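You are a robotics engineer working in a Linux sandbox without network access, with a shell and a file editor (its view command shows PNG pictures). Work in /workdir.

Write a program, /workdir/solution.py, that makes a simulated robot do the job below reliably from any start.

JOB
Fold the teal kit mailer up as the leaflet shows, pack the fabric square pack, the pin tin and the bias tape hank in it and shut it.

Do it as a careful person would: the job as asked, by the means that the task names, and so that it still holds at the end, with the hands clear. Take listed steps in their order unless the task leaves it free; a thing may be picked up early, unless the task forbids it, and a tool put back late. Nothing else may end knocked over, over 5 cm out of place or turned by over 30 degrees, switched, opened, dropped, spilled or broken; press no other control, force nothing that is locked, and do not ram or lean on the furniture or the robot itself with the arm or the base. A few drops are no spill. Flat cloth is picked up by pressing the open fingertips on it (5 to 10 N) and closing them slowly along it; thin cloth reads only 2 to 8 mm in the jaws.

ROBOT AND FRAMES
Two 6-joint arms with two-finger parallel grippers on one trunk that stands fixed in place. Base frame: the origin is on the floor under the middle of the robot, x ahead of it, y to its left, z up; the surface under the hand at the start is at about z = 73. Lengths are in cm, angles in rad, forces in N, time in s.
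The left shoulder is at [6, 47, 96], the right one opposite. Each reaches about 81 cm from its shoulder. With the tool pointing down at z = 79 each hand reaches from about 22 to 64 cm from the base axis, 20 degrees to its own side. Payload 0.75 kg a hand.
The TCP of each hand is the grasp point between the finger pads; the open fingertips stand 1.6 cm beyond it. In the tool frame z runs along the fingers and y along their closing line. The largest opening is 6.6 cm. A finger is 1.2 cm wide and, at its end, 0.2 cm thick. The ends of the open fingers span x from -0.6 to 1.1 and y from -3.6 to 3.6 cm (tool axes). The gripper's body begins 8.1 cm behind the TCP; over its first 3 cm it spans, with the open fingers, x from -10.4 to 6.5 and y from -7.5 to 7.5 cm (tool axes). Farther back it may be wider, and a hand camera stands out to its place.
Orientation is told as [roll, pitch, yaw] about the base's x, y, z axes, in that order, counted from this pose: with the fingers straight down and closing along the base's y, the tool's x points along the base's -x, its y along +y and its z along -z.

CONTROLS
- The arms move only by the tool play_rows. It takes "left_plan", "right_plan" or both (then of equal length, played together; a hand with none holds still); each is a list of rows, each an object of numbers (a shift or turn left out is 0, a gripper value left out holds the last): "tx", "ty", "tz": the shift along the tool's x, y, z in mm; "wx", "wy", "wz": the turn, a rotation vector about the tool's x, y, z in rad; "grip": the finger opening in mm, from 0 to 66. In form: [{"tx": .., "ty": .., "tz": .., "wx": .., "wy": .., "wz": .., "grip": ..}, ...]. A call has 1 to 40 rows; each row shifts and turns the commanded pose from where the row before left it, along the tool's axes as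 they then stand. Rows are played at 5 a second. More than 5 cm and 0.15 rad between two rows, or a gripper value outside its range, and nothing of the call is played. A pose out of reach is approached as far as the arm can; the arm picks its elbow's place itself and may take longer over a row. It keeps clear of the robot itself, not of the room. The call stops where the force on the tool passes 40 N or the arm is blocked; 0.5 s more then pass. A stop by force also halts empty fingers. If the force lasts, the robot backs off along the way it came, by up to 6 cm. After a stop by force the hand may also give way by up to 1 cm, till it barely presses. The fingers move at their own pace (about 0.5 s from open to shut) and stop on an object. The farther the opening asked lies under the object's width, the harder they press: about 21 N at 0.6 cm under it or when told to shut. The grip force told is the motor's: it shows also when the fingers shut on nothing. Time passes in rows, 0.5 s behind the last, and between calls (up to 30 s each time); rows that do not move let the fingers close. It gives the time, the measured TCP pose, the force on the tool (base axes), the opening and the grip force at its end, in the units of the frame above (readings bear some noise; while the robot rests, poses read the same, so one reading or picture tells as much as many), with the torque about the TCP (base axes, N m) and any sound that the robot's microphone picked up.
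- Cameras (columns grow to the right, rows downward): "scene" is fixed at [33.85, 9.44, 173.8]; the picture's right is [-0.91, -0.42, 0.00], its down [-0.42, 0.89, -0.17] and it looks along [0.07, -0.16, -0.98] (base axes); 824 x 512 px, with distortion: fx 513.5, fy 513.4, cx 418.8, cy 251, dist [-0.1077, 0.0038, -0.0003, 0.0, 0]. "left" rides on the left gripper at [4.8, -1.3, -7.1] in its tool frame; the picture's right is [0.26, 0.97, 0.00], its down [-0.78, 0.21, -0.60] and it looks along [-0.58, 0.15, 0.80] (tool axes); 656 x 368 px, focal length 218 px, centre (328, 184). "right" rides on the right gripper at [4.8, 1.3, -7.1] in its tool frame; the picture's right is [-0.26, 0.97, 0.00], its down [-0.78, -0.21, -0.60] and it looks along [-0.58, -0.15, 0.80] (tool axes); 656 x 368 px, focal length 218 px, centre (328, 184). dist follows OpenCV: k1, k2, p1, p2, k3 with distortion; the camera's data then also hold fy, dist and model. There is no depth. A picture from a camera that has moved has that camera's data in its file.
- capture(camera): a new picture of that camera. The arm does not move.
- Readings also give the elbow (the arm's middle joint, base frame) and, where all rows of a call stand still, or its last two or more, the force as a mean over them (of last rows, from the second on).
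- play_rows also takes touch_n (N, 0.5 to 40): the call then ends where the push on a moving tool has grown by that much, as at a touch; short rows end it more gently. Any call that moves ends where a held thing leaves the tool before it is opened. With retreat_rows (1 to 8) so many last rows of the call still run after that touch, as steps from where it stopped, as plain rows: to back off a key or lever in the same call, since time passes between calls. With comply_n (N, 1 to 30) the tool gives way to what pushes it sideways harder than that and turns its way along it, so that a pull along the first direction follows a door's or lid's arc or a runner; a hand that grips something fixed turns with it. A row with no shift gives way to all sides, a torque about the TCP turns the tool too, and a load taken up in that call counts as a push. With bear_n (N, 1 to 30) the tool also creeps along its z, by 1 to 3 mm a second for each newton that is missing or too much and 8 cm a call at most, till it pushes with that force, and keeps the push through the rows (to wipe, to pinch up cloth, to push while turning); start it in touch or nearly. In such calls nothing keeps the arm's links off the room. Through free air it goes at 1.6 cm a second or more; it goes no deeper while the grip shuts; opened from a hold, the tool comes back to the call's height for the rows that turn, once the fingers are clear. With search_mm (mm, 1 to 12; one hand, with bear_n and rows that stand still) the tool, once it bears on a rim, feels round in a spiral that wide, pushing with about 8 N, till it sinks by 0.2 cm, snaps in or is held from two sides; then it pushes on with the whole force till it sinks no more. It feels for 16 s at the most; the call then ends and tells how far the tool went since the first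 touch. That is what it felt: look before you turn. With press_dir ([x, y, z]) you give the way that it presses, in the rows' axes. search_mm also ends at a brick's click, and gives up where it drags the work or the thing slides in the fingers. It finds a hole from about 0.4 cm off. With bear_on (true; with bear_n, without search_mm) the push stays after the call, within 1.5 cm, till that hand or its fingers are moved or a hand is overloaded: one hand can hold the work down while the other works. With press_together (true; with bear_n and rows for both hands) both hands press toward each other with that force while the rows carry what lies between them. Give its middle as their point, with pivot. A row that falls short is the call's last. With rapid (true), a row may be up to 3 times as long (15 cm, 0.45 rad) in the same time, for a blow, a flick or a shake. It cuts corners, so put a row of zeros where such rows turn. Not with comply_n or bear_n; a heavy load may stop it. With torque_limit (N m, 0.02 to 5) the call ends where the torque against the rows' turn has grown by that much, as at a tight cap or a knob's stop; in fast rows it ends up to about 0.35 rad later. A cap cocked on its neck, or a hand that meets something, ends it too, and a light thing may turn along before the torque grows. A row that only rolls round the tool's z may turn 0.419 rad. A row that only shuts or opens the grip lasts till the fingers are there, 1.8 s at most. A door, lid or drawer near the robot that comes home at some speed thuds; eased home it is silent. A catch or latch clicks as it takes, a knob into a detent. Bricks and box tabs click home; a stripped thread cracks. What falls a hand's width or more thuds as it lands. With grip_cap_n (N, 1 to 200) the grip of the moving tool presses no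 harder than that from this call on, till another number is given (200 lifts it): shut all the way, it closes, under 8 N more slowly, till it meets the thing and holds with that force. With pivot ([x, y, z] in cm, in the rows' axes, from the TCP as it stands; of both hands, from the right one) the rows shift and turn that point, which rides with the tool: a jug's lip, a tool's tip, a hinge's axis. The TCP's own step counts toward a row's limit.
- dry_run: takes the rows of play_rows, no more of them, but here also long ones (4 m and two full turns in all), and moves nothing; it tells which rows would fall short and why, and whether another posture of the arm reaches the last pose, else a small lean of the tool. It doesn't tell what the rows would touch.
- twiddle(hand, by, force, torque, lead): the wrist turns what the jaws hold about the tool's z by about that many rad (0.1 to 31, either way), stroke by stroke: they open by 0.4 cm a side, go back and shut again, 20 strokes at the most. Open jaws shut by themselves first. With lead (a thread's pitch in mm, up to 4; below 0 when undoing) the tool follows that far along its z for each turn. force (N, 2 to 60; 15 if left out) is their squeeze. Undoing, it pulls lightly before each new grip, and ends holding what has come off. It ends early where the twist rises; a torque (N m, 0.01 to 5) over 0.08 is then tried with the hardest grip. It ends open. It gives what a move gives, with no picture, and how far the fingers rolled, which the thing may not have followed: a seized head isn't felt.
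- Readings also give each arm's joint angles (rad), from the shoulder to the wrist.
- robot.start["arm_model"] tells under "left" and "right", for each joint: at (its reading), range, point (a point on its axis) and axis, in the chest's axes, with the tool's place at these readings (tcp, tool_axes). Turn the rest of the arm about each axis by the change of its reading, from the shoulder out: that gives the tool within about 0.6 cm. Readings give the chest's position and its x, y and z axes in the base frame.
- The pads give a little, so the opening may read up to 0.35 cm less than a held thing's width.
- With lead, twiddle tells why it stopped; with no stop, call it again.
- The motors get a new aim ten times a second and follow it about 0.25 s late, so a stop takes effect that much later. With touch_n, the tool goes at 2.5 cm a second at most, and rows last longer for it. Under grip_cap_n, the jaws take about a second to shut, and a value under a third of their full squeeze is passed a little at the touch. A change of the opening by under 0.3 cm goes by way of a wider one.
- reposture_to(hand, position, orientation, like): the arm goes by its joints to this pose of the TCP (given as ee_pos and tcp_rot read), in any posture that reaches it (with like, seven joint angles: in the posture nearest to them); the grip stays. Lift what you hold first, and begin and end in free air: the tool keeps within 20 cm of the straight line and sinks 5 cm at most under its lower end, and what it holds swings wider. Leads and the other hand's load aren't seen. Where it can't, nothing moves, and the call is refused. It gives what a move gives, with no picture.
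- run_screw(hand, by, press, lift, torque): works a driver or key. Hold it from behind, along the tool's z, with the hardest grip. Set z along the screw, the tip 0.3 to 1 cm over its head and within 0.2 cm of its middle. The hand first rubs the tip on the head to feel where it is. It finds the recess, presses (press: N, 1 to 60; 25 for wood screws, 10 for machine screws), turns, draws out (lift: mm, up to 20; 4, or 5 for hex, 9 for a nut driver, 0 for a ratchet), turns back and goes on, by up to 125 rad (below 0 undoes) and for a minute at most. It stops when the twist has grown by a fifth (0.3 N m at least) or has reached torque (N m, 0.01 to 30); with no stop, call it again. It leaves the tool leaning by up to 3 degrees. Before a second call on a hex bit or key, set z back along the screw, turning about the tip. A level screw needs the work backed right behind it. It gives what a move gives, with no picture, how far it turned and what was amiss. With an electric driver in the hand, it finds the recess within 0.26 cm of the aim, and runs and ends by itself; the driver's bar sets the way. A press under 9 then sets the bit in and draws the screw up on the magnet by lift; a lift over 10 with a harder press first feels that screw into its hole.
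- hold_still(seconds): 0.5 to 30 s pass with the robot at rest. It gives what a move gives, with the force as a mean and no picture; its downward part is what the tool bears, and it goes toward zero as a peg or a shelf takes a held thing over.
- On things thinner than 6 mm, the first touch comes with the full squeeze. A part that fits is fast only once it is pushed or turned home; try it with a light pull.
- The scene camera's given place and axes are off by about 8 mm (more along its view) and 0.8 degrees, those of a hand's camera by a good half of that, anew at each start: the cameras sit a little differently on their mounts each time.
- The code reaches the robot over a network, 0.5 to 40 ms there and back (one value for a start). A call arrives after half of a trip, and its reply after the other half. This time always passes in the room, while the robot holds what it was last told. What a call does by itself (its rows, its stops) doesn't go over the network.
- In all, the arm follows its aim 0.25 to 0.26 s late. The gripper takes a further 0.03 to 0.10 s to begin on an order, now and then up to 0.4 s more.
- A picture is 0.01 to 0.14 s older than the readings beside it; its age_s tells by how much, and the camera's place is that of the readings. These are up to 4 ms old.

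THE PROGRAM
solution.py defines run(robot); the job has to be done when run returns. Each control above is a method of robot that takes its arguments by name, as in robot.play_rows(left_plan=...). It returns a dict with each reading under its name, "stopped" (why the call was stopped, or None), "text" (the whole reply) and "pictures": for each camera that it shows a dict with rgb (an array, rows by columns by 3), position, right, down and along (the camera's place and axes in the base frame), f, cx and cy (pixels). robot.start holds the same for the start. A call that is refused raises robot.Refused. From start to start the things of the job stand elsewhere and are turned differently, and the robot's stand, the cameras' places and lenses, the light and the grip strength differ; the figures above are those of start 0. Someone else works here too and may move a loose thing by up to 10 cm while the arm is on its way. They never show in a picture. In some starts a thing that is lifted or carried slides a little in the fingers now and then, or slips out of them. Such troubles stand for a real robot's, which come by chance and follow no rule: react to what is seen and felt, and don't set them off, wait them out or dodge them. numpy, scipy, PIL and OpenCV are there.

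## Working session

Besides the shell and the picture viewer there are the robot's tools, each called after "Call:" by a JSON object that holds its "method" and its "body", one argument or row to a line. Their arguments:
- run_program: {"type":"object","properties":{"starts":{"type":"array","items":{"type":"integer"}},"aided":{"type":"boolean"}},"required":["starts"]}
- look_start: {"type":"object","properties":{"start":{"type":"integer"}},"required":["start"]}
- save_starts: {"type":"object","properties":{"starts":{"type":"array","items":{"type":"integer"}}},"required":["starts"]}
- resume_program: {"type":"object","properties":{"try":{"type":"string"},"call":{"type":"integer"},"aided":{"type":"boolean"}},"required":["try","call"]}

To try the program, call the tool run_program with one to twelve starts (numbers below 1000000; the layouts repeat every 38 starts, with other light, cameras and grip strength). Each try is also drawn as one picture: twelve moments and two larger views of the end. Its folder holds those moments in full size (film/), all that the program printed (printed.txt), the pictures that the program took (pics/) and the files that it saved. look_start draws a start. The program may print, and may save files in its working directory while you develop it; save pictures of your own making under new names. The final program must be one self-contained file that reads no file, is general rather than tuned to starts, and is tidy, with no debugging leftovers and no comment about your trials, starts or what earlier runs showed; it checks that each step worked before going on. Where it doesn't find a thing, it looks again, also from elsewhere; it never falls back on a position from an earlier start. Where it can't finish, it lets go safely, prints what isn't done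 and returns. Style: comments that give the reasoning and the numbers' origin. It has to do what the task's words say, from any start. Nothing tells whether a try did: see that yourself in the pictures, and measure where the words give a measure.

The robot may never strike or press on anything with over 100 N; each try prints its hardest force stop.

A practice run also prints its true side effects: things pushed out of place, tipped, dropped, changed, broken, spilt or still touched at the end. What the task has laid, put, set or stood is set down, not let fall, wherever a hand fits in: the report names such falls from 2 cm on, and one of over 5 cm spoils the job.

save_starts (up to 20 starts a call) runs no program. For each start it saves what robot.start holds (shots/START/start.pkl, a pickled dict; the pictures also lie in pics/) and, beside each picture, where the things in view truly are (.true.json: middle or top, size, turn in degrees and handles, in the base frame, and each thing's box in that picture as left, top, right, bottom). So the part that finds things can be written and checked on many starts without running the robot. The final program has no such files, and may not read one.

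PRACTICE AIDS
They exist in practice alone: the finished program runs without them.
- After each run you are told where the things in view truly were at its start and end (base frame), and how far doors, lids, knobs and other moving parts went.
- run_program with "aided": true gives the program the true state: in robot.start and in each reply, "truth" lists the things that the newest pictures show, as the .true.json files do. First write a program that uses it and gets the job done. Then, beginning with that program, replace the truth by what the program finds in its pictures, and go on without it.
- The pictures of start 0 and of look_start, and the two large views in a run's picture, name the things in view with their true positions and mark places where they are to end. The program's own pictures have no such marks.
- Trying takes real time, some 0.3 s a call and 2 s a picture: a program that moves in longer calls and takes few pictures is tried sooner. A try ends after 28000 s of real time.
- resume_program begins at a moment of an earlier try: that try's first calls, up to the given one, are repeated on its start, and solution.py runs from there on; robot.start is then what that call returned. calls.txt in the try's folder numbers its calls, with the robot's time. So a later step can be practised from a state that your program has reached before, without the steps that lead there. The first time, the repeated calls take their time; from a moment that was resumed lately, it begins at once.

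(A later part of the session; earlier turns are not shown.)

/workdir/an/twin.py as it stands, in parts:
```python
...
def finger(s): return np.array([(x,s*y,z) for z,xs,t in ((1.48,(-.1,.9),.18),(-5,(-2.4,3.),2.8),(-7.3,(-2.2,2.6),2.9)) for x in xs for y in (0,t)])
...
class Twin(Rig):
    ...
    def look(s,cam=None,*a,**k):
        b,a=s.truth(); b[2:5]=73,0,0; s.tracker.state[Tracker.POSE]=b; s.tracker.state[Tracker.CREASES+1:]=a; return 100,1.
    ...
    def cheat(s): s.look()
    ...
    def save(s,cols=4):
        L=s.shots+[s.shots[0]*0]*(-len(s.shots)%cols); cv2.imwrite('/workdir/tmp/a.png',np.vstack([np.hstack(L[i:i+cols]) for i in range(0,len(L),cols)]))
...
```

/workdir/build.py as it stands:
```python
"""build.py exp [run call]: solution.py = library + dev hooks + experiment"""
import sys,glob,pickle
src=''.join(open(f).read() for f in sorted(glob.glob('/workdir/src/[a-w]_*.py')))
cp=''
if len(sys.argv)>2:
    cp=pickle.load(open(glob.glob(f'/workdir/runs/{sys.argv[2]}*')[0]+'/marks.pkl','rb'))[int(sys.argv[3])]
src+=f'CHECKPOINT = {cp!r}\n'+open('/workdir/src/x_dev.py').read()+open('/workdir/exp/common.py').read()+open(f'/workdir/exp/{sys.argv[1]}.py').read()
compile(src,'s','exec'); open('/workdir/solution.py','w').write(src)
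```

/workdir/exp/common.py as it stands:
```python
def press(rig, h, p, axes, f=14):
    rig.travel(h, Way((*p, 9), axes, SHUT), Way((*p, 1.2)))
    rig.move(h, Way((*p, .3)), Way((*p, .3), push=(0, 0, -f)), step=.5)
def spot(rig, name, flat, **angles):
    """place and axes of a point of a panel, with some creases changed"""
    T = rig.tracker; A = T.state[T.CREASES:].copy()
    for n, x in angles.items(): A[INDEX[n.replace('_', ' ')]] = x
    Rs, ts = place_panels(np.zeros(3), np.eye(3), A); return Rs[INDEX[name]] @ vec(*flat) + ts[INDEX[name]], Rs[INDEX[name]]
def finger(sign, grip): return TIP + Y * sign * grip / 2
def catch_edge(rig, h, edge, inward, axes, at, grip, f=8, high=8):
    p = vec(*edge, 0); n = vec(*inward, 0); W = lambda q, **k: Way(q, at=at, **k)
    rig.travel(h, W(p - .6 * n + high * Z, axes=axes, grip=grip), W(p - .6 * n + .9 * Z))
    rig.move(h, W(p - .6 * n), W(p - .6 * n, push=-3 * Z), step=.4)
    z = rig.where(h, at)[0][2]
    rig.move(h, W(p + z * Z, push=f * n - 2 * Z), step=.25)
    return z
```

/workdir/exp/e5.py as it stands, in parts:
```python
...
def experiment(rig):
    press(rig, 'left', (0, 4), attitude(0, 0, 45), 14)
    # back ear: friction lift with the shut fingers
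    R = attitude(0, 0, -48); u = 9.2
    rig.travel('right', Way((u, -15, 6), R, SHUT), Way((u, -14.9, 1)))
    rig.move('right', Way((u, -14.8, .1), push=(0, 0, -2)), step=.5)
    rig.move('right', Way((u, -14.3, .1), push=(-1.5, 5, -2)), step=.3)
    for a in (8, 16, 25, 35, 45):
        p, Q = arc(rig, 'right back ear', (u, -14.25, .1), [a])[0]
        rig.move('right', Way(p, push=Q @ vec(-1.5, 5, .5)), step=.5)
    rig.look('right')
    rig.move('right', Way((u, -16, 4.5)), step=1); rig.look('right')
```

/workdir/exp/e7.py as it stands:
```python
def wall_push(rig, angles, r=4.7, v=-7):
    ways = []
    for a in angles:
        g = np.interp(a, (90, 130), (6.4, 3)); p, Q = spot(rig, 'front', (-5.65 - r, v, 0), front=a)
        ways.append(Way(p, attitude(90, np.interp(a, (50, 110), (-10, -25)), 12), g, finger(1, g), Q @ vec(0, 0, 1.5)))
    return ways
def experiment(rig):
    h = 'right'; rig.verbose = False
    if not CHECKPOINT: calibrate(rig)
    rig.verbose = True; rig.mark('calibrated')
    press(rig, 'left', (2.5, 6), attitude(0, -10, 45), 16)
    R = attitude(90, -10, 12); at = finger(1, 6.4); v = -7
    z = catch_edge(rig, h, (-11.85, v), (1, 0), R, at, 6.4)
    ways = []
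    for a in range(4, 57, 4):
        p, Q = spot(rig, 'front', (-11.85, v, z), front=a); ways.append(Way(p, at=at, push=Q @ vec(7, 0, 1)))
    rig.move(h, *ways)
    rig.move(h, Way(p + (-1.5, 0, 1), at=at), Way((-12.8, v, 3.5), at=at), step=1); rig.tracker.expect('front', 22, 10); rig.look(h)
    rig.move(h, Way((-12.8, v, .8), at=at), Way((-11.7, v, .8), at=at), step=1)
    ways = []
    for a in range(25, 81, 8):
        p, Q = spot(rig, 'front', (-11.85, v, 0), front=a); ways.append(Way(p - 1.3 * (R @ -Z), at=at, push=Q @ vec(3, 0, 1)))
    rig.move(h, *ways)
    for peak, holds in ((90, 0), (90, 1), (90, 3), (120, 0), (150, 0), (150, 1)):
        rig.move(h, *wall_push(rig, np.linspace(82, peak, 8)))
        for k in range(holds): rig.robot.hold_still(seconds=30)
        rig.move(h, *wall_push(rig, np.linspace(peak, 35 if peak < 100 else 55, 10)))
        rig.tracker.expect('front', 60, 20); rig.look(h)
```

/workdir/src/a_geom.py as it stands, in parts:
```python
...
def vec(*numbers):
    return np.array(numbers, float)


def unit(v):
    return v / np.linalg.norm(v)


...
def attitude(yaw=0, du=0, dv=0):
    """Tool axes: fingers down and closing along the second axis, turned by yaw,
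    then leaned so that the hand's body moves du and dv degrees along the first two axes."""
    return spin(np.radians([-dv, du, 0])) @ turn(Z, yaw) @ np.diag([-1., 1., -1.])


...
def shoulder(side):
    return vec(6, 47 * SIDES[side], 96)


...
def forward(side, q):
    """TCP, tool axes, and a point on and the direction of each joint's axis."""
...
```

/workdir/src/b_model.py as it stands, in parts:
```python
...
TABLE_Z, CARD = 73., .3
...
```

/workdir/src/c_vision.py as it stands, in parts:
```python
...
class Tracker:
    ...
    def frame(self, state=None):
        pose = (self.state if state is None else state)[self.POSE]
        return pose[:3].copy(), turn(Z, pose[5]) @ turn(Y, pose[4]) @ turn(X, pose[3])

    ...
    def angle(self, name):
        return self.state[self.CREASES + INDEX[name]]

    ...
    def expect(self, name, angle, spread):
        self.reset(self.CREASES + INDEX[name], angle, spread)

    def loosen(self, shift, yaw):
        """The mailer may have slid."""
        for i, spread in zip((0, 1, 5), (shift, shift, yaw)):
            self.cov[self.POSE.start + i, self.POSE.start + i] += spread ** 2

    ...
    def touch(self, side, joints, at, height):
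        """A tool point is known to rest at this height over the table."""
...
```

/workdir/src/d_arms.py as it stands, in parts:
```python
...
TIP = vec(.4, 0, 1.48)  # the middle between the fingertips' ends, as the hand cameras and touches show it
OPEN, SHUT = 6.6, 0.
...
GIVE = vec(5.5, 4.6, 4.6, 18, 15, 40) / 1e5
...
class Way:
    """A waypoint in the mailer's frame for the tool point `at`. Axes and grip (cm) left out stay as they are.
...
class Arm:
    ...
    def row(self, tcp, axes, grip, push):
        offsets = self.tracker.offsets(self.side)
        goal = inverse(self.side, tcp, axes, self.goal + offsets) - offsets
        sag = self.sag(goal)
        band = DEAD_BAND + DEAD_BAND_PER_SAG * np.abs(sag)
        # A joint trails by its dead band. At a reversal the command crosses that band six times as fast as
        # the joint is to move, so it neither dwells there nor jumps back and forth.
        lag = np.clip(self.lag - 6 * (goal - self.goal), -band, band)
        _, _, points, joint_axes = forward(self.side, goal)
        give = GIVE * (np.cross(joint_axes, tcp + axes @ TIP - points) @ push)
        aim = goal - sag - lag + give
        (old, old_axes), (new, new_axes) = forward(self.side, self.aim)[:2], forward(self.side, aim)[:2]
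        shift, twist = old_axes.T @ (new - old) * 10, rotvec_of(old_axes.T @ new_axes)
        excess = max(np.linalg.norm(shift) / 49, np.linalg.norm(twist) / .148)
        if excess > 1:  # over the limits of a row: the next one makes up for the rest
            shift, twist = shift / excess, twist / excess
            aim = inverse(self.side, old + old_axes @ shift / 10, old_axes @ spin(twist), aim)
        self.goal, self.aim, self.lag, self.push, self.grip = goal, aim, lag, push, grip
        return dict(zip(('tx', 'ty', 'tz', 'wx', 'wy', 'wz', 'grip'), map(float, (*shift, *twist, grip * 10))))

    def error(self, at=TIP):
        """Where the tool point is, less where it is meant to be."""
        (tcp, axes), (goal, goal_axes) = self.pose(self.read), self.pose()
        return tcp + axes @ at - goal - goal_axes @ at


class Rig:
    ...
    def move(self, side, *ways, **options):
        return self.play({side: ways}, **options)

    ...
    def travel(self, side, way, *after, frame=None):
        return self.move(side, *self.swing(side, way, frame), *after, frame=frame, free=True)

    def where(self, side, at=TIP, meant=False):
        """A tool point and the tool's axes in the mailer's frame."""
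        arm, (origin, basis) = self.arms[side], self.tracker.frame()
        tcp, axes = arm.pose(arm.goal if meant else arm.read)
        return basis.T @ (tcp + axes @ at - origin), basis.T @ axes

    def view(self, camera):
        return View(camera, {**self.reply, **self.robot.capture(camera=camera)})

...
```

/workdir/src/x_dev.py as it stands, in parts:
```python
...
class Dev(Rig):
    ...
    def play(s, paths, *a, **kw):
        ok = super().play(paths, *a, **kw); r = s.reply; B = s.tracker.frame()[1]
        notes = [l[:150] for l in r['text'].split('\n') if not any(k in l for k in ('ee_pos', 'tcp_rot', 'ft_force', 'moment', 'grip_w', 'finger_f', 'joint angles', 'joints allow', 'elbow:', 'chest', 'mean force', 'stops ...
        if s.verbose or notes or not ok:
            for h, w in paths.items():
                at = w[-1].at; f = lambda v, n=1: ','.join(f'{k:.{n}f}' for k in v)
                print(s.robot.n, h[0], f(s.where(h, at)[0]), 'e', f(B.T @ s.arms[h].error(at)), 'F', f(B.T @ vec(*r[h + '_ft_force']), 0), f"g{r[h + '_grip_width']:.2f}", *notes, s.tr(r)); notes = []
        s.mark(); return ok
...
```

Call:
{"method": "run_program", "body": {
  "starts": [15],
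  "aided": true
}}

```text
start 15: the program ran to its end; ended at 249 s after 53 calls; force stops 0; side effects: kit box is still touched; picture: runs/027_start15/film.png
truly, at the start (base frame, cm): teal kit mailer middle [39.4, -20.1, 73.1], turned -85.0 degrees; fabric square pack middle [52.7, 18.8, 74.2], turned -165.0 degrees; teal kit mailer inside top [39.8, -20.0, 73.3], turned -85.0 degrees; pin tin middle [53.8, 11.0, 74.2], turned -174.0 degrees; bias tape hank middle [55.9, 3.8, 74.2], turned -166.0 degrees; teal kit mailer left front ear middle [29.9, -9.3, 73.1], turned to -0.0 degrees (shut 90.0, open 0.0); teal kit mailer front wall middle [30.7, -20.8, 73.1], turned to 0.0 degrees (shut 90.0, open 0.0); teal kit mailer left outer wall middle [38.4, -7.6, 73.1], turned to -0.0 degrees (shut 90.0, open 0.0); teal kit mailer left wall top middle [38.1, -4.1, 73.1], turned to 0.0 degrees (shut 90.0, open 0.0); teal kit mailer left inner wall middle [37.8, -0.7, 73.1], turned to 0.0 degrees (shut 90.0, open 0.0); teal kit mailer left back ear middle [47.1, -7.9, 73.1], turned to 0.0 degrees (shut 90.0, open 0.0); teal kit mailer back wall middle [48.2, -19.3, 73.1], turned to -0.0 degrees (shut 90.0, open 0.0); teal kit mailer right front ear middle [31.7, -32.2, 73.1], turned to -0.0 degrees (shut 90.0, open 0.0); teal kit mailer right outer wall middle [40.5, -32.5, 73.1], turned to -0.0 degrees (shut 90.0, open 0.0); teal kit mailer right wall top middle [40.8, -36.0, 73.1], turned to 0.0 degrees (shut 90.0, open 0.0); teal kit mailer right back ear middle [49.0, -30.8, 73.1], turned to 0.0 degrees (shut 90.0, open 0.0)
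truly, at the end (base frame, cm): teal kit mailer middle [39.7, -20.2, 73.1], turned -83.0 degrees; fabric square pack middle [52.7, 18.8, 74.2], turned -165.0 degrees; teal kit mailer inside top [40.1, -20.1, 73.3], turned -83.0 degrees; pin tin middle [53.8, 11.0, 74.2], turned -174.0 degrees; bias tape hank middle [55.9, 3.8, 74.2], turned -166.0 degrees; teal kit mailer left outer wall middle [38.3, -7.7, 73.2], turned to 0.1 degrees (shut 90.0, open 0.0); teal kit mailer left back ear middle [47.0, -7.8, 73.2], turned to 0.1 degrees (shut 90.0, open 0.0); teal kit mailer front wall middle [31.0, -21.2, 73.2], turned to 0.0 degrees (shut 90.0, open 0.0); teal kit mailer right front ear middle [32.4, -32.6, 73.2], turned to -0.0 degrees (shut 90.0, open 0.0); teal kit mailer back wall middle [48.5, -19.2, 73.2], turned to 0.0 degrees (shut 90.0, open 0.0); teal kit mailer left wall top middle [37.9, -4.3, 73.2], turned to -0.0 degrees (shut 90.0, open 0.0); teal kit mailer right outer wall middle [41.2, -32.6, 73.2], turned to 0.6 degrees (shut 90.0, open 0.0); teal kit mailer left front ear middle [29.8, -9.7, 73.2], turned to 0.0 degrees (shut 90.0, open 0.0); teal kit mailer left inner wall middle [37.5, -0.9, 73.2], turned to -0.0 degrees (shut 90.0, open 0.0); teal kit mailer right wall top middle [41.6, -36.0, 73.2], turned to -0.1 degrees (shut 90.0, open 0.0); teal kit mailer left lid wing middle [55.9, -7.7, 73.2], turned to -0.0 degrees (shut 90.0, open 0.0)
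truly, parts that move: teal kit mailer left front ear turns from 90 (shut) to 0 (open) degrees: -0 at the start, -0 to -0 on the way, 0 at the end; teal kit mailer front wall turns from 90 (shut) to 0 (open) degrees: 0 at the start, 0 to 0 on the way, 0 at the end; teal kit mailer left outer wall turns from 90 (shut) to 0 (open) degrees: -0 at the start, -0 to 0.1 on the way, 0.1 at the end; teal kit mailer left wall top turns from 90 (shut) to 0 (open) degrees: 0 at the start, 0 to 0 on the way, -0 at the end; teal kit mailer left inner wall turns from 90 (shut) to 0 (open) degrees: 0 at the start, 0 to 0 on the way, -0 at the end; teal kit mailer left back ear turns from 90 (shut) to 0 (open) degrees: 0 at the start, 0 to 0.1 on the way, 0.1 at the end; teal kit mailer back wall turns from 90 (shut) to 0 (open) degrees: -0 at the start, -0 to 0.1 on the way, 0 at the end; teal kit mailer right front ear turns from 90 (shut) to 0 (open) degrees: -0 at the start, -0 to -0 on the way, -0 at the end
== calibrated call 20
21 l 2.7,6.1,1.1 e 0.2,0.1,-0.1 F -8,13,6 g0.00 |39.4 -20.1 0.0 y5 t0| 
22 l 2.7,5.7,0.7 e 0.2,-0.3,0.4 F -3,7,23 g0.00 
23 r -12.6,-7.1,1.1 e -0.1,-0.1,0.2 F 2,1,4 g6.60 
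24 r -12.6,-7.2,0.3 e -0.1,-0.2,0.3 F -8,-5,24 g6.60 
25 r -11.4,-6.5,0.6 e 0.5,0.5,0.2 F -9,-2,-3 g6.60 |39.7 -20.1 0.0 y6 t0| 
26 r -8.6,-6.9,5.3 e 0.3,0.1,-0.1 F -1,0,-5 g6.60 
27 r -12.7,-7.0,3.5 e 0.1,0.0,0.0 F 1,1,4 g6.60 
28 look r 77 0.52 [ 40.9 -20.1   4.5] F=22~10 / |39.7 -20.1 0.0 y7 t0| 
29 r -11.6,-6.9,0.8 e 0.1,0.1,-0.0 F -7,-3,3 g6.60 
30 r -7.2,-7.2,4.7 e 0.2,0.0,-0.1 F -7,-4,2 g6.60 
31 r -5.7,-6.9,4.9 e 0.1,0.1,0.1 F 4,2,-3 g6.60 
32 r -9.3,-6.9,2.9 e 0.3,0.1,0.2 F 1,-1,3 g6.60 
33 look r 58 0.67 [ 40.8 -20.1   4.4] F=44 / |39.7 -20.1 0.0 y7 t0| 
34 r -5.6,-6.9,4.9 e 0.2,0.1,0.1 F 5,4,-2 g6.60 
36 r -9.3,-6.8,2.8 e 0.3,0.2,0.1 F 1,0,3 g6.60 
37 look r 59 0.69 [ 40.8 -20.    4.3] F=60~20 / |39.7 -20.1 0.0 y7 t0| 
38 r -5.6,-6.8,5.0 e 0.2,0.2,0.2 F 5,4,-3 g6.60 
42 r -9.3,-6.9,2.9 e 0.3,0.1,0.1 F 1,0,4 g6.60 
43 look r 59 0.70 [ 40.8 -20.    4.3] F=60~20 / |39.7 -20.2 0.0 y7 t0| 
44 r -3.2,-6.8,4.5 e 0.2,0.2,0.2 F -5,-3,4 g3.80 
45 r -8.2,-6.8,4.2 e 0.3,0.2,0.3 F -6,-4,2 g6.30 
46 look r 69 0.63 [ 40.8 -20.    4.3] F=37 / |39.7 -20.2 0.0 y7 t0| 
47 r -1.5,-6.8,2.7 e 0.1,0.2,0.1 F -5,-4,4 g3.00 
48 r -8.2,-6.7,4.1 e 0.3,0.3,0.2 F -5,-4,3 g6.41 
49 look r 69 0.69 [ 40.9 -20.    4.3] F=46 / |39.7 -20.2 0.0 y7 t0| 
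50 r -1.6,-6.8,2.7 e 0.1,0.2,0.1 F -6,-3,3 g3.00 
52 r -8.2,-6.8,4.1 e 0.3,0.2,0.2 F -6,-4,2 g6.37 
53 look r 78 0.73 [ 40.9 -19.9   4.4] F=45 / |39.7 -20.2 0.0 y7 t0|
```

```bash
cd /workdir; python - <<'E'
s=open('exp/common.py').read()
s=s[:s.index('def catch_edge')]
s=s.replace('''    rig.move(h, Way((*p, .3)), Way((*p, .3), push=(0, 0, -f)), step=.5)
''','''    z = CARD + tip_drop(axes)
    rig.move(h, Way((*p, z)), Way((*p, z), push=(0, 0, -f)), step=.5); rig.tracker.touch(h, rig.arms[h].read, TIP, z)
''')
s+='''def tip_drop(axes): return .5 * abs(axes[2, 0]) + .12 * abs(axes[2, 1])
def catch_edge(rig, h, edge, inward, axes, at, grip, f=8, high=8):
    p = vec(*edge, tip_drop(axes)); n = vec(*inward, 0); W = lambda q, **k: Way(q, at=at, **k)
    O, B = rig.tracker.frame(); radial = unit(B.T @ (O + B @ p - shoulder(h)) * [1, 1, 0])
    d = n - max(n @ radial, 0) * radial
    d = unit(d)
    if d @ n < .5: d = .5 * n + .87 * unit(d - (d @ n) * n)
    s = p - d * .55 / (d @ n)
    rig.travel(h, W(s + high * Z, axes=axes, grip=grip), W(s + 2 * Z))
    rig.tracker.loosen(.3, 1); rig.look(h); rig.move(h, W(s + .8 * Z), free=True)
    rig.move(h, W(s), W(s, push=-3 * Z), step=.4); rig.tracker.touch(h, rig.arms[h].read, at, p[2])
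    rig.move(h, W(s, push=-3 * Z), W(p + .2 * n, push=3 * d - 3 * Z), step=.25)
    q = rig.where(h, at)[0]
    rig.move(h, W(q, push=f * n - 3 * Z), step=.25)
    return q
'''
open('exp/common.py','w').write(s)
s=open('exp/e7.py').read()
s=s.replace('6.4','6.6').replace("z = catch_edge(rig, h, (-11.85, v), (1, 0), R, at, 6.6)","_, v, z = catch_edge(rig, h, (-11.85, v), (1, 0), R, at, 6.6)").replace("rig.tracker.expect('front', 60, 20); rig.look(h)","rig.cheat(); rig.look(h)").replace("rig.tracker.expect('front', 22, 10); rig.look(h)","rig.cheat(); rig.look(h)\n    if rig.tracker.angle('front') < 10: return")
open('exp/e7.py','w').write(s)
E
python build.py e7 027 20
```

```text
(no output)
```

Call:
{"method": "resume_program", "body": {
  "try": "027_start15",
  "call": 20,
  "aided": true
}}

```text
start 15: the program ran to its end; ended at 64 s after 11 calls; force stops 0; side effects: kit box is still touched; picture: runs/028_start15/film.png
truly, at the start (base frame, cm): teal kit mailer middle [39.4, -20.1, 73.1], turned -85.0 degrees; fabric square pack middle [52.7, 18.8, 74.2], turned -165.0 degrees; teal kit mailer inside top [39.8, -20.0, 73.3], turned -85.0 degrees; pin tin middle [53.8, 11.0, 74.2], turned -174.0 degrees; bias tape hank middle [55.9, 3.8, 74.2], turned -166.0 degrees; teal kit mailer left front ear middle [29.9, -9.3, 73.1], turned to -0.0 degrees (shut 90.0, open 0.0); teal kit mailer front wall middle [30.7, -20.8, 73.1], turned to 0.0 degrees (shut 90.0, open 0.0); teal kit mailer left outer wall middle [38.4, -7.6, 73.1], turned to -0.0 degrees (shut 90.0, open 0.0); teal kit mailer left wall top middle [38.1, -4.1, 73.1], turned to 0.0 degrees (shut 90.0, open 0.0); teal kit mailer left inner wall middle [37.8, -0.7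, 73.1], turned to 0.0 degrees (shut 90.0, open 0.0); teal kit mailer left back ear middle [47.1, -7.9, 73.1], turned to 0.0 degrees (shut 90.0, open 0.0); teal kit mailer back wall middle [48.2, -19.3, 73.1], turned to -0.0 degrees (shut 90.0, open 0.0); teal kit mailer right front ear middle [31.7, -32.2, 73.1], turned to -0.0 degrees (shut 90.0, open 0.0); teal kit mailer right outer wall middle [40.5, -32.5, 73.1], turned to -0.0 degrees (shut 90.0, open 0.0); teal kit mailer right wall top middle [40.8, -36.0, 73.1], turned to 0.0 degrees (shut 90.0, open 0.0); teal kit mailer right back ear middle [49.0, -30.8, 73.1], turned to 0.0 degrees (shut 90.0, open 0.0)
truly, at the end (base frame, cm): teal kit mailer middle [39.8, -20.1, 73.1], turned -83.0 degrees; fabric square pack middle [52.7, 18.8, 74.2], turned -165.0 degrees; teal kit mailer inside top [40.2, -20.1, 73.3], turned -83.0 degrees; pin tin middle [53.8, 11.0, 74.2], turned -174.0 degrees; bias tape hank middle [55.9, 3.8, 74.2], turned -166.0 degrees; teal kit mailer left outer wall middle [38.3, -7.7, 73.1], turned to 0.0 degrees (shut 90.0, open 0.0); teal kit mailer left back ear middle [47.0, -7.7, 73.2], turned to 0.0 degrees (shut 90.0, open 0.0); teal kit mailer front wall middle [31.1, -21.2, 73.2], turned to 0.3 degrees (shut 90.0, open 0.0); teal kit mailer right front ear middle [32.5, -32.6, 73.2], turned to 0.0 degrees (shut 90.0, open 0.0); teal kit mailer back wall middle [48.5, -19.1, 73.2], turned to 0.1 degrees (shut 90.0, open 0.0); teal kit mailer left wall top middle [37.9, -4.3, 73.2], turned to -0.0 degrees (shut 90.0, open 0.0); teal kit mailer left front ear middle [29.8, -9.7, 73.2], turned to 0.0 degrees (shut 90.0, open 0.0); teal kit mailer left inner wall middle [37.5,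 -0.8, 73.2], turned to -0.0 degrees (shut 90.0, open 0.0); teal kit mailer right outer wall middle [41.2, -32.5, 73.2], turned to 0.7 degrees (shut 90.0, open 0.0); teal kit mailer left lid wing middle [55.9, -7.6, 73.2], turned to 0.0 degrees (shut 90.0, open 0.0); teal kit mailer right wall top middle [41.6, -36.0, 73.2], turned to -0.0 degrees (shut 90.0, open 0.0)
truly, parts that move: teal kit mailer left front ear turns from 90 (shut) to 0 (open) degrees: -0 at the start, -0 to -0 on the way, 0 at the end; teal kit mailer front wall turns from 90 (shut) to 0 (open) degrees: 0 at the start, 0 to 0.4 on the way, 0.3 at the end; teal kit mailer left outer wall turns from 90 (shut) to 0 (open) degrees: -0 at the start, -0 to -0 on the way, 0 at the end; teal kit mailer left wall top turns from 90 (shut) to 0 (open) degrees: 0 at the start, 0 to 0 on the way, -0 at the end; teal kit mailer left inner wall turns from 90 (shut) to 0 (open) degrees: 0 at the start, 0 to 0 on the way, -0 at the end; teal kit mailer left back ear turns from 90 (shut) to 0 (open) degrees: 0 at the start, 0 to 0 on the way, 0 at the end; teal kit mailer back wall turns from 90 (shut) to 0 (open) degrees: -0 at the start, -0 to 0.1 on the way, 0.1 at the end; teal kit mailer right front ear turns from 90 (shut) to 0 (open) degrees: -0 at the start, -0 to -0 on the way, 0 at the end
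== calibrated call 20
21 l 2.7,6.0,1.2 e 0.2,-0.0,-0.0 F -9,13,6 g0.00 |39.4 -20.1 0.0 y5 t0| 
22 l 2.6,5.9,0.7 e 0.1,-0.1,0.2 F -3,7,21 g0.00 
23 r -12.4,-6.3,2.2 e -0.0,-0.1,0.1 F 1,0,3 g6.60 
24 look r 141 0.98 [ 40.7 -20.2   4.6]  / |39.4 -20.1 0.0 y5 t0| 
25 r -12.4,-6.3,1.0 e -0.0,-0.1,0.1 F 2,1,4 g6.60 
26 r -12.5,-6.4,0.3 e -0.1,-0.2,0.2 F -6,-5,20 g6.60 
27 r -11.7,-6.8,0.2 e -0.1,0.2,0.1 F -8,-1,3 g6.60 
28 r -11.4,-6.5,0.4 e 0.3,0.3,0.1 F -7,-3,-3 g6.60 |39.7 -20.1 0.1 y6 t0| 
29 r -8.7,-6.6,5.3 e 0.3,0.2,-0.0 F -1,-0,-5 g6.60 
30 r -12.7,-6.8,3.6 e 0.1,0.1,0.1 F 2,0,4 g6.60 
31 look r 81 0.60 [ 40.8 -20.1   4.9]  / |39.8 -20.1 0.0 y7 t0|
```

```bash
cd /workdir; cat > exp/e8.py <<'E'
def experiment(rig):
    h = 'right'
    press(rig, 'left', (2.5, 6), attitude(0, -10, 45), 22)
    for R, v in ((attitude(90, -10, 12), -7), (attitude(90, -15, 0), -3)):
        at = finger(1, 6.6); W = lambda q, **k: Way(q, at=at, **k)
        p = vec(-11.85, v, tip_drop(R)); d = vec(.7, -.7, 0); s = p - .8 * d
        rig.travel(h, W(s + 3 * Z, axes=R, grip=6.6), W(s + 2 * Z)); rig.tracker.loosen(.3, 1); rig.look(h); rig.move(h, W(s + .8 * Z), free=True)
        rig.move(h, W(s), W(s, push=-3 * Z), step=.4); rig.view(h)
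        rig.move(h, W(p + .2 * X, push=3 * d - 3 * Z), step=.25); rig.view(h)
        q = rig.where(h, at)[0]
        rig.move(h, W(q, push=(5, 0, -5)), step=.25); rig.view(h)
        for z in (.3, .6, 1): rig.move(h, W(q + z * Z, push=(5, 0, -2)), step=.25); rig.view(h)
        rig.move(h, W(s + 1.5 * Z))
E
python build.py e8 027 20
cat > tmp/zoom.py <<'E'
import sys,glob,os
from PIL import Image, ImageDraw
# zoom.py x0 y0 x1 y1 scale cols [filter]
x0,y0,x1,y1,s,c=map(int,sys.argv[1:7]); d=sorted(glob.glob('/workdir/runs/*'))[-1]
fl=sorted(f for f in glob.glob(d+'/pics/*'+(sys.argv[7] if len(sys.argv)>7 else '')+'*.png') if not os.path.basename(f).startswith('000'))
w,h=(x1-x0)*s,(y1-y0)*s; W=Image.new('RGB',(w*c,h*((len(fl)+c-1)//c)))
for j,f in enumerate(fl):
    im=Image.open(f).convert('RGB').crop((x0,y0,x1,y1)).resize((w,h),Image.BICUBIC).point(lambda v:255*(v/255)**.6); ImageDraw.Draw(im).text((3,3),os.path.basename(f),fill=(255,0,0)); W.paste(im,(w*(j%c),h*(j//c)))
W.save('/workdir/tmp/a.png')
E
```

```text
(no output)
```

Call:
{"method": "resume_program", "body": {
  "try": "027_start15",
  "call": 20,
  "aided": true
}}

```text
start 15: the program ran to its end; ended at 73 s after 34 calls; force stops 0; side effects: kit box is still touched; picture: runs/029_start15/film.png
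truly, at the start (base frame, cm): teal kit mailer middle [39.4, -20.1, 73.1], turned -85.0 degrees; fabric square pack middle [52.7, 18.8, 74.2], turned -165.0 degrees; teal kit mailer inside top [39.8, -20.0, 73.3], turned -85.0 degrees; pin tin middle [53.8, 11.0, 74.2], turned -174.0 degrees; bias tape hank middle [55.9, 3.8, 74.2], turned -166.0 degrees; teal kit mailer left front ear middle [29.9, -9.3, 73.1], turned to -0.0 degrees (shut 90.0, open 0.0); teal kit mailer front wall middle [30.7, -20.8, 73.1], turned to 0.0 degrees (shut 90.0, open 0.0); teal kit mailer left outer wall middle [38.4, -7.6, 73.1], turned to -0.0 degrees (shut 90.0, open 0.0); teal kit mailer left wall top middle [38.1, -4.1, 73.1], turned to 0.0 degrees (shut 90.0, open 0.0); teal kit mailer left inner wall middle [37.8, -0.7, 73.1], turned to 0.0 degrees (shut 90.0, open 0.0); teal kit mailer left back ear middle [47.1, -7.9, 73.1], turned to 0.0 degrees (shut 90.0, open 0.0); teal kit mailer back wall middle [48.2, -19.3, 73.1], turned to -0.0 degrees (shut 90.0, open 0.0); teal kit mailer right front ear middle [31.7, -32.2, 73.1], turned to -0.0 degrees (shut 90.0, open 0.0); teal kit mailer right outer wall middle [40.5, -32.5, 73.1], turned to -0.0 degrees (shut 90.0, open 0.0); teal kit mailer right wall top middle [40.8, -36.0, 73.1], turned to 0.0 degrees (shut 90.0, open 0.0); teal kit mailer right back ear middle [49.0, -30.8, 73.1], turned to 0.0 degrees (shut 90.0, open 0.0)
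truly, at the end (base frame, cm): teal kit mailer middle [39.4, -20.1, 73.1], turned -85.0 degrees; fabric square pack middle [52.7, 18.8, 74.2], turned -165.0 degrees; teal kit mailer inside top [39.8, -20.0, 73.3], turned -85.0 degrees; pin tin middle [53.8, 11.0, 74.2], turned -174.0 degrees; bias tape hank middle [55.9, 3.8, 74.2], turned -166.0 degrees; teal kit mailer front wall middle [30.7, -20.8, 73.2], turned to 0.0 degrees (shut 90.0, open 0.0); teal kit mailer left outer wall middle [38.4, -7.6, 73.1], turned to 0.0 degrees (shut 90.0, open 0.0); teal kit mailer left back ear middle [47.1, -7.9, 73.2], turned to 0.0 degrees (shut 90.0, open 0.0); teal kit mailer back wall middle [48.2, -19.3, 73.1], turned to 0.0 degrees (shut 90.0, open 0.0); teal kit mailer left wall top middle [38.1, -4.1, 73.2], turned to -0.0 degrees (shut 90.0, open 0.0); teal kit mailer right front ear middle [31.7, -32.2, 73.2], turned to -0.0 degrees (shut 90.0, open 0.0); teal kit mailer left front ear middle [29.8, -9.3, 73.2], turned to 0.0 degrees (shut 90.0, open 0.0); teal kit mailer left inner wall middle [37.8, -0.7, 73.2], turned to -0.0 degrees (shut 90.0, open 0.0); teal kit mailer right outer wall middle [40.5, -32.5, 73.2], turned to 0.0 degrees (shut 90.0, open 0.0); teal kit mailer left lid wing middle [56.0, -8.1, 73.1], turned to 0.0 degrees (shut 90.0, open 0.0); teal kit mailer lid middle [56.8, -18.6, 73.2], turned to -0.0 degrees (shut 90.0, open 0.0)
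truly, parts that move: teal kit mailer left front ear turns from 90 (shut) to 0 (open) degrees: -0 at the start, -0 to -0 on the way, 0 at the end; teal kit mailer front wall turns from 90 (shut) to 0 (open) degrees: 0 at the start, 0 to 0 on the way, 0 at the end; teal kit mailer left outer wall turns from 90 (shut) to 0 (open) degrees: -0 at the start, -0 to -0 on the way, 0 at the end; teal kit mailer left wall top turns from 90 (shut) to 0 (open) degrees: 0 at the start, 0 to 0 on the way, -0 at the end; teal kit mailer left inner wall turns from 90 (shut) to 0 (open) degrees: 0 at the start, 0 to 0 on the way, -0 at the end; teal kit mailer left back ear turns from 90 (shut) to 0 (open) degrees: 0 at the start, 0 to 0 on the way, 0 at the end; teal kit mailer back wall turns from 90 (shut) to 0 (open) degrees: -0 at the start, -0 to -0 on the way, 0 at the end; teal kit mailer right front ear turns from 90 (shut) to 0 (open) degrees: -0 at the start, -0 to -0 on the way, -0 at the end
21 l 2.8,6.2,1.1 e 0.3,0.2,-0.1 F -9,14,6 g0.00 |39.4 -20.1 0.0 y5 t0| 
22 l 2.5,5.7,0.7 e 0.0,-0.0,-0.0 F 9,-12,20 g0.00 left hand out of reach, approached as far as the arm can: row 8 (row 8: joint 2 at its end (1 is at the shoulder); short by 0.7 cm and 0.017 rad) 
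23 r -12.4,-6.5,2.2 e -0.0,-0.1,0.1 F -4,-5,3 g6.60 
24 look r 144 0.99 [ 40.7 -20.2   4.6]  / |39.4 -20.1 0.0 y5 t0| 
25 r -12.4,-6.5,1.0 e -0.0,-0.1,0.1 F 1,0,4 g6.60 
26 r -12.7,-6.6,0.3 e -0.3,-0.2,0.2 F -7,-5,18 g6.60 
28 r -12.5,-6.5,0.3 e -0.9,0.5,0.2 F -18,-0,19 g6.60 
30 r -12.5,-6.5,0.3 e 0.0,-0.0,-0.0 F 4,3,-3 g6.60 
32 r -12.3,-6.3,0.6 e 0.2,0.2,-0.0 F 2,2,-7 g6.60 
34 r -12.3,-6.3,0.9 e 0.2,0.2,-0.0 F 2,2,-7 g6.60 
36 r -12.3,-6.3,1.3 e 0.2,0.2,-0.0 F 3,3,-7 g6.60 
38 r -12.3,-6.3,1.6 e 0.1,0.1,-0.0 F -0,-1,-7 g6.60 
39 r -12.3,-2.4,2.0 e 0.1,0.0,-0.0 F 2,0,3 g6.60 
40 look r 127 0.98 [ 40.7 -20.1   4.5]  / |39.4 -20.1 0.0 y5 t0| 
41 r -12.2,-2.3,1.0 e 0.2,0.1,0.2 F -4,-4,5 g6.60 
42 r -12.1,-2.2,0.2 e 0.3,0.2,0.2 F -2,-2,13 g6.60 
44 r -12.2,-2.2,0.2 e -0.5,0.8,0.1 F -12,1,15 g6.60 
46 r -11.9,-2.0,0.2 e 0.3,0.2,0.0 F -4,-6,5 g6.60 
48 r -11.8,-1.9,0.6 e 0.3,0.2,0.1 F 1,-0,-7 g6.60 
50 r -11.8,-1.9,0.8 e 0.4,0.3,0.1 F 2,2,-7 g6.60 
52 r -11.7,-1.8,1.3 e 0.5,0.4,0.2 F 3,3,-8 g6.60 
54 r -12.4,-2.5,1.4 e 0.0,-0.1,-0.1 F 5,5,-6 g6.60
```

```bash
cd /workdir; python tmp/zoom.py 365 130 465 230 3 7
```

```text
(no output)
```

View /workdir/tmp/a.png

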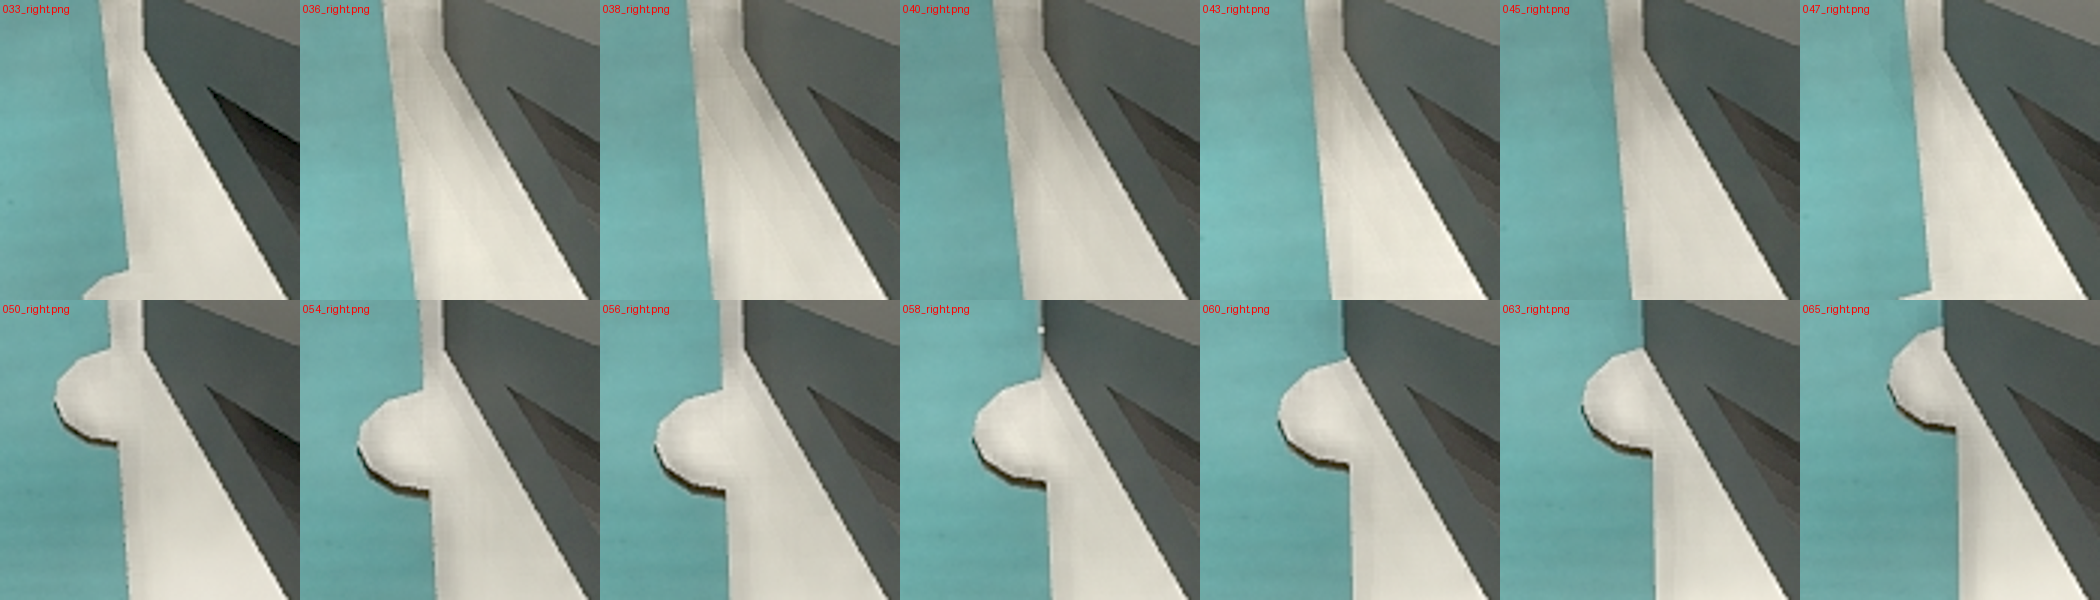

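```bash
cd /workdir; python - <<'E'
s=open('src/d_arms.py').read()
s=s.replace('''        lag = np.clip(self.lag - 6 * (goal - self.goal), -band, band)
        _, _, points, joint_axes = forward(self.side, goal)
        give = GIVE * (np.cross(joint_axes, tcp + axes @ TIP - points) @ push)
''','''        _, _, points, joint_axes = forward(self.side, goal)
        levers = GIVE[:, None] * np.cross(joint_axes, tcp + axes @ TIP - points)
        lag = np.clip(self.lag - 6 * (goal - self.goal + levers @ (push - self.push)), -band, band)
        give = levers @ push
''')
s=s.replace('''    def error(self, at=TIP):''','''    def relax(self):
        """Mean to be just where the arm is, pushing nowhere, with every joint in the middle of its dead band."""
        self.goal, self.lag, self.push = self.read, np.zeros(6), np.zeros(3)

    def error(self, at=TIP):''')
s=s.replace('''    def where(self, side''','''    def relax(self, side, grip=None):
        """Take the load off the hand where it is; then set its fingers."""
        self.arms[side].relax()
        here = self.where(side)[0]
        return self.move(side, Way(here), Way(here), Way(here, grip=grip))

    def where(self, side''')
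open('src/d_arms.py','w').write(s)
s=open('exp/common.py').read()
s=s[:s.index('def catch_edge')]
s+='''def catch_edge(rig, h, edge, inward, axes, high=8):
    p = vec(*edge, tip_drop(axes)); n = vec(*inward, 0); k = -np.sign(n @ axes[:, 1]); at = finger(k, OPEN); W = lambda q, **k: Way(q, at=at, **k)
    s = p - .4 * n
    rig.travel(h, W(s + high * Z, axes=axes, grip=OPEN), W(s + 2 * Z))
    rig.tracker.loosen(.3, 1); rig.look(h); rig.move(h, W(s + .8 * Z), free=True)
    rig.move(h, W(s - .15 * Z), step=.3); rig.tracker.touch(h, rig.arms[h].read, at, p[2])
    rig.relax(h, OPEN - 2); at = finger(k, OPEN - 2)
    q = rig.where(h, at)[0]; rig.arms[h].goal = rig.arms[h].read; print('caught', q - p)
    return q, at
'''
open('exp/common.py','w').write(s)
s=open('exp/e7.py').read()
s=s.replace("_, v, z = catch_edge(rig, h, (-11.85, v), (1, 0), R, at, 6.6)","q, at = catch_edge(rig, h, (-11.85, v), (1, 0), R); rig.view(h)").replace("(-11.85, v, z), front=a); ways.append(Way(p, at=at, push=Q @ vec(7, 0, 1)))","q, front=a); ways.append(Way(p, at=at, push=Q @ vec(6, 0, 1)))")
s=s.replace("range(4, 57, 4)","range(0, 57, 4)").replace("    rig.move(h, Way((-12.8, v, .8), at=at),","    at = finger(1, OPEN)\n    rig.move(h, Way((-12.8, v, .8), at=at, grip=OPEN),").replace("45), 16)","45), 14)")
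open('exp/e7.py','w').write(s)
E
python build.py e7 027 20
```

```text
(no output)
```

Call:
{"method": "resume_program", "body": {
  "try": "027_start15",
  "call": 20,
  "aided": true
}}

```text
start 15: the program ran to its end; ended at 63 s after 11 calls; force stops 0; side effects: kit box is still touched; picture: runs/030_start15/film.png
truly, at the start (base frame, cm): teal kit mailer middle [39.4, -20.1, 73.1], turned -85.0 degrees; fabric square pack middle [52.7, 18.8, 74.2], turned -165.0 degrees; teal kit mailer inside top [39.8, -20.0, 73.3], turned -85.0 degrees; pin tin middle [53.8, 11.0, 74.2], turned -174.0 degrees; bias tape hank middle [55.9, 3.8, 74.2], turned -166.0 degrees; teal kit mailer left front ear middle [29.9, -9.3, 73.1], turned to -0.0 degrees (shut 90.0, open 0.0); teal kit mailer front wall middle [30.7, -20.8, 73.1], turned to 0.0 degrees (shut 90.0, open 0.0); teal kit mailer left outer wall middle [38.4, -7.6, 73.1], turned to -0.0 degrees (shut 90.0, open 0.0); teal kit mailer left wall top middle [38.1, -4.1, 73.1], turned to 0.0 degrees (shut 90.0, open 0.0); teal kit mailer left inner wall middle [37.8, -0.7, 73.1], turned to 0.0 degrees (shut 90.0, open 0.0); teal kit mailer left back ear middle [47.1, -7.9, 73.1], turned to 0.0 degrees (shut 90.0, open 0.0); teal kit mailer back wall middle [48.2, -19.3, 73.1], turned to -0.0 degrees (shut 90.0, open 0.0); teal kit mailer right front ear middle [31.7, -32.2, 73.1], turned to -0.0 degrees (shut 90.0, open 0.0); teal kit mailer right outer wall middle [40.5, -32.5, 73.1], turned to -0.0 degrees (shut 90.0, open 0.0); teal kit mailer right wall top middle [40.8, -36.0, 73.1], turned to 0.0 degrees (shut 90.0, open 0.0); teal kit mailer right back ear middle [49.0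, -30.8, 73.1], turned to 0.0 degrees (shut 90.0, open 0.0)
truly, at the end (base frame, cm): teal kit mailer middle [39.8, -20.1, 73.1], turned -83.0 degrees; fabric square pack middle [52.7, 18.8, 74.2], turned -165.0 degrees; teal kit mailer inside top [40.2, -20.1, 73.3], turned -83.0 degrees; pin tin middle [53.8, 11.0, 74.2], turned -174.0 degrees; bias tape hank middle [55.9, 3.8, 74.2], turned -166.0 degrees; teal kit mailer left outer wall middle [38.3, -7.7, 73.1], turned to 0.0 degrees (shut 90.0, open 0.0); teal kit mailer left back ear middle [47.0, -7.7, 73.2], turned to 0.1 degrees (shut 90.0, open 0.0); teal kit mailer front wall middle [31.1, -21.2, 73.2], turned to 0.0 degrees (shut 90.0, open 0.0); teal kit mailer right front ear middle [32.6, -32.6, 73.2], turned to -0.0 degrees (shut 90.0, open 0.0); teal kit mailer left wall top middle [37.9, -4.3, 73.2], turned to -0.0 degrees (shut 90.0, open 0.0); teal kit mailer back wall middle [48.6, -19.1, 73.2], turned to 0.1 degrees (shut 90.0, open 0.0); teal kit mailer left front ear middle [29.8, -9.8, 73.2], turned to 0.1 degrees (shut 90.0, open 0.0); teal kit mailer left inner wall middle [37.5, -0.9, 73.2], turned to -0.0 degrees (shut 90.0, open 0.0); teal kit mailer right outer wall middle [41.3, -32.5, 73.2], turned to 0.7 degrees (shut 90.0, open 0.0); teal kit mailer left lid wing middle [55.9, -7.6, 73.2], turned to 0.1 degrees (shut 90.0, open 0.0); teal kit mailer right wall top middle [41.8, -36.0, 73.2], turned to -0.0 degrees (shut 90.0, open 0.0)
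truly, parts that move: teal kit mailer left front ear turns from 90 (shut) to 0 (open) degrees: -0 at the start, -0 to 0.1 on the way, 0.1 at the end; teal kit mailer front wall turns from 90 (shut) to 0 (open) degrees: 0 at the start, 0 to 0.2 on the way, 0 at the end; teal kit mailer left outer wall turns from 90 (shut) to 0 (open) degrees: -0 at the start, -0 to -0 on the way, 0 at the end; teal kit mailer left wall top turns from 90 (shut) to 0 (open) degrees: 0 at the start, 0 to 0 on the way, -0 at the end; teal kit mailer left inner wall turns from 90 (shut) to 0 (open) degrees: 0 at the start, 0 to 0 on the way, -0 at the end; teal kit mailer left back ear turns from 90 (shut) to 0 (open) degrees: 0 at the start, 0 to 0.1 on the way, 0.1 at the end; teal kit mailer back wall turns from 90 (shut) to 0 (open) degrees: -0 at the start, -0 to 0.1 on the way, 0.1 at the end; teal kit mailer right front ear turns from 90 (shut) to 0 (open) degrees: -0 at the start, -0 to -0 on the way, -0 at the end
== calibrated call 20
21 l 2.8,6.1,1.1 e 0.3,0.1,-0.1 F -9,14,6 g0.00 |39.4 -20.1 0.0 y5 t0| 
22 l 2.5,6.0,0.6 e 0.0,0.0,0.2 F -0,3,20 g0.00 
23 r -12.2,-7.0,2.2 e 0.0,-0.0,0.1 F 1,0,3 g6.60 
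24 look r 145 0.97 [ 40.7 -20.2   4.6]  / |39.4 -20.1 0.0 y5 t0| 
25 r -12.3,-7.1,0.9 e -0.1,-0.1,0.0 F 2,1,4 g6.60 
26 r -12.4,-7.1,0.3 e -0.2,-0.1,0.3 F -8,-6,19 g6.60 
27 r -9.2,-7.0,0.8 e -0.1,0.0,0.0 F -1,-0,1 g4.64 |39.7 -20.1 0.0 y6 t0| 
caught [ 0.35 -0.06  0.28]
29 r -8.3,-6.8,5.1 e 0.4,0.3,-0.0 F -3,-1,-5 g4.61 
30 r -12.7,-7.0,3.5 e 0.1,0.0,-0.0 F 2,0,5 g4.61 
31 look r 78 0.55 [ 40.8 -20.1   4.7]  / |39.8 -20.1 0.0 y7 t0|
```

```bash
cd /workdir; python tmp/zoom.py 300 90 500 230 4 3
```

```text
(no output)
```

View /workdir/tmp/a.png

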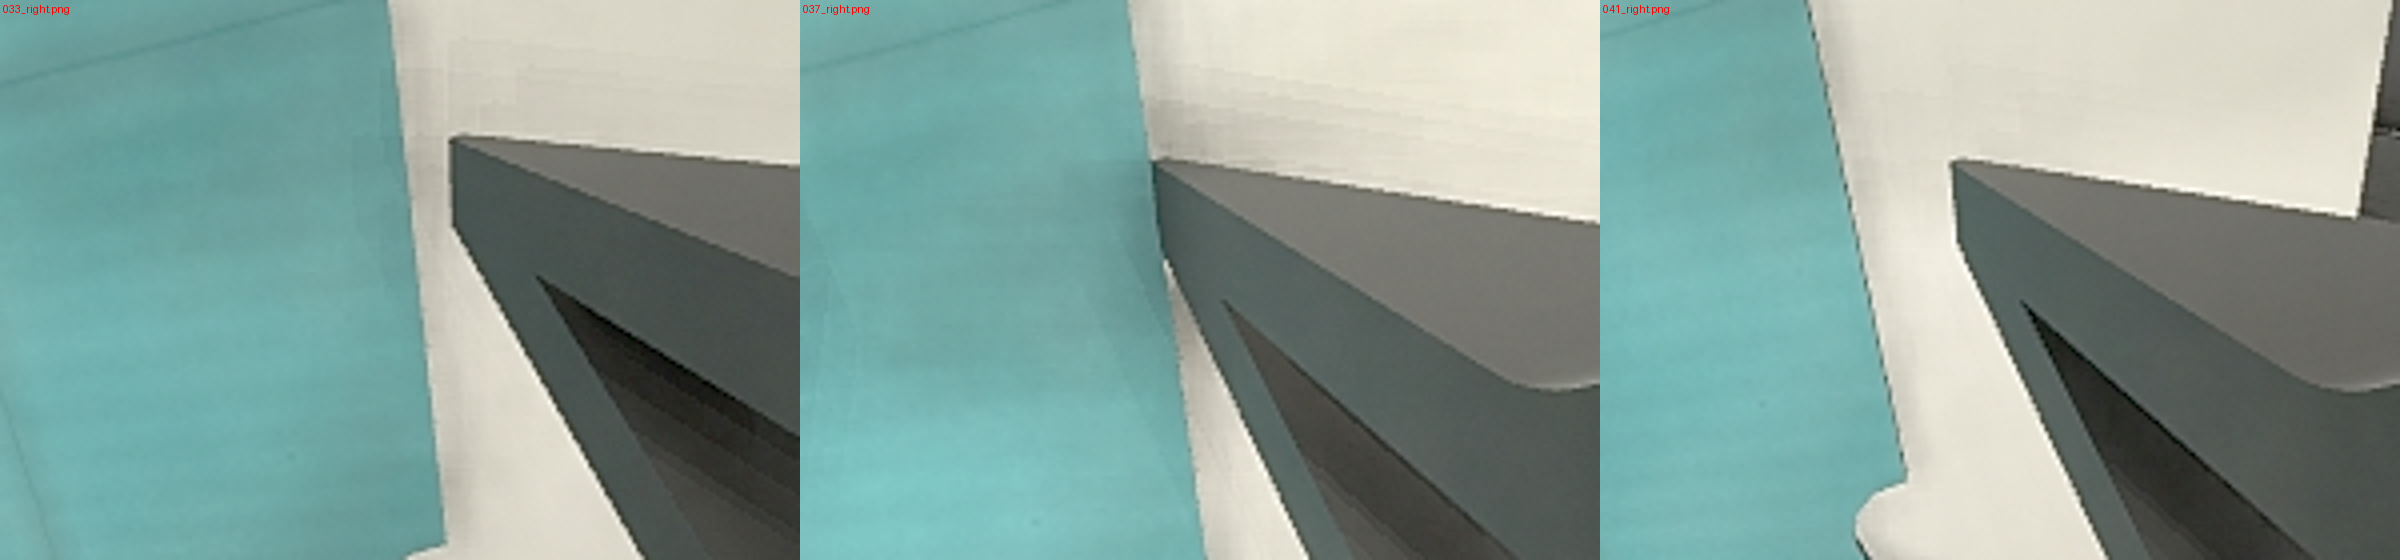

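```bash
cd /workdir; sed -i 's/attitude(90, -10, 12)/attitude(90, -6, 0)/; s/v = -7$/v = -3/; s/(2.5, 6), attitude(0, -10, 45)/(3.5, 2.5), attitude(0, -5, 47)/; s/(-10, -25)), 12)/(-10, -20)), 0)/' exp/e7.py
python - <<'E'
s=open('/workdir/exp/e7.py').read()
s=s.replace("    at = finger(1, OPEN)\n","    at = finger(1, OPEN); v = -7\n")
open('/workdir/exp/e7.py','w').write(s)
s=open('/workdir/src/x_dev.py').read()
s=s.replace("B.T @ vec(*r[h + '_ft_force']), 0)","B.T @ vec(*r[h + '_ft_force']), 0)")
open('/workdir/src/x_dev.py','w').write(s)
E
python build.py e7 027 20
```

```text
(no output)
```

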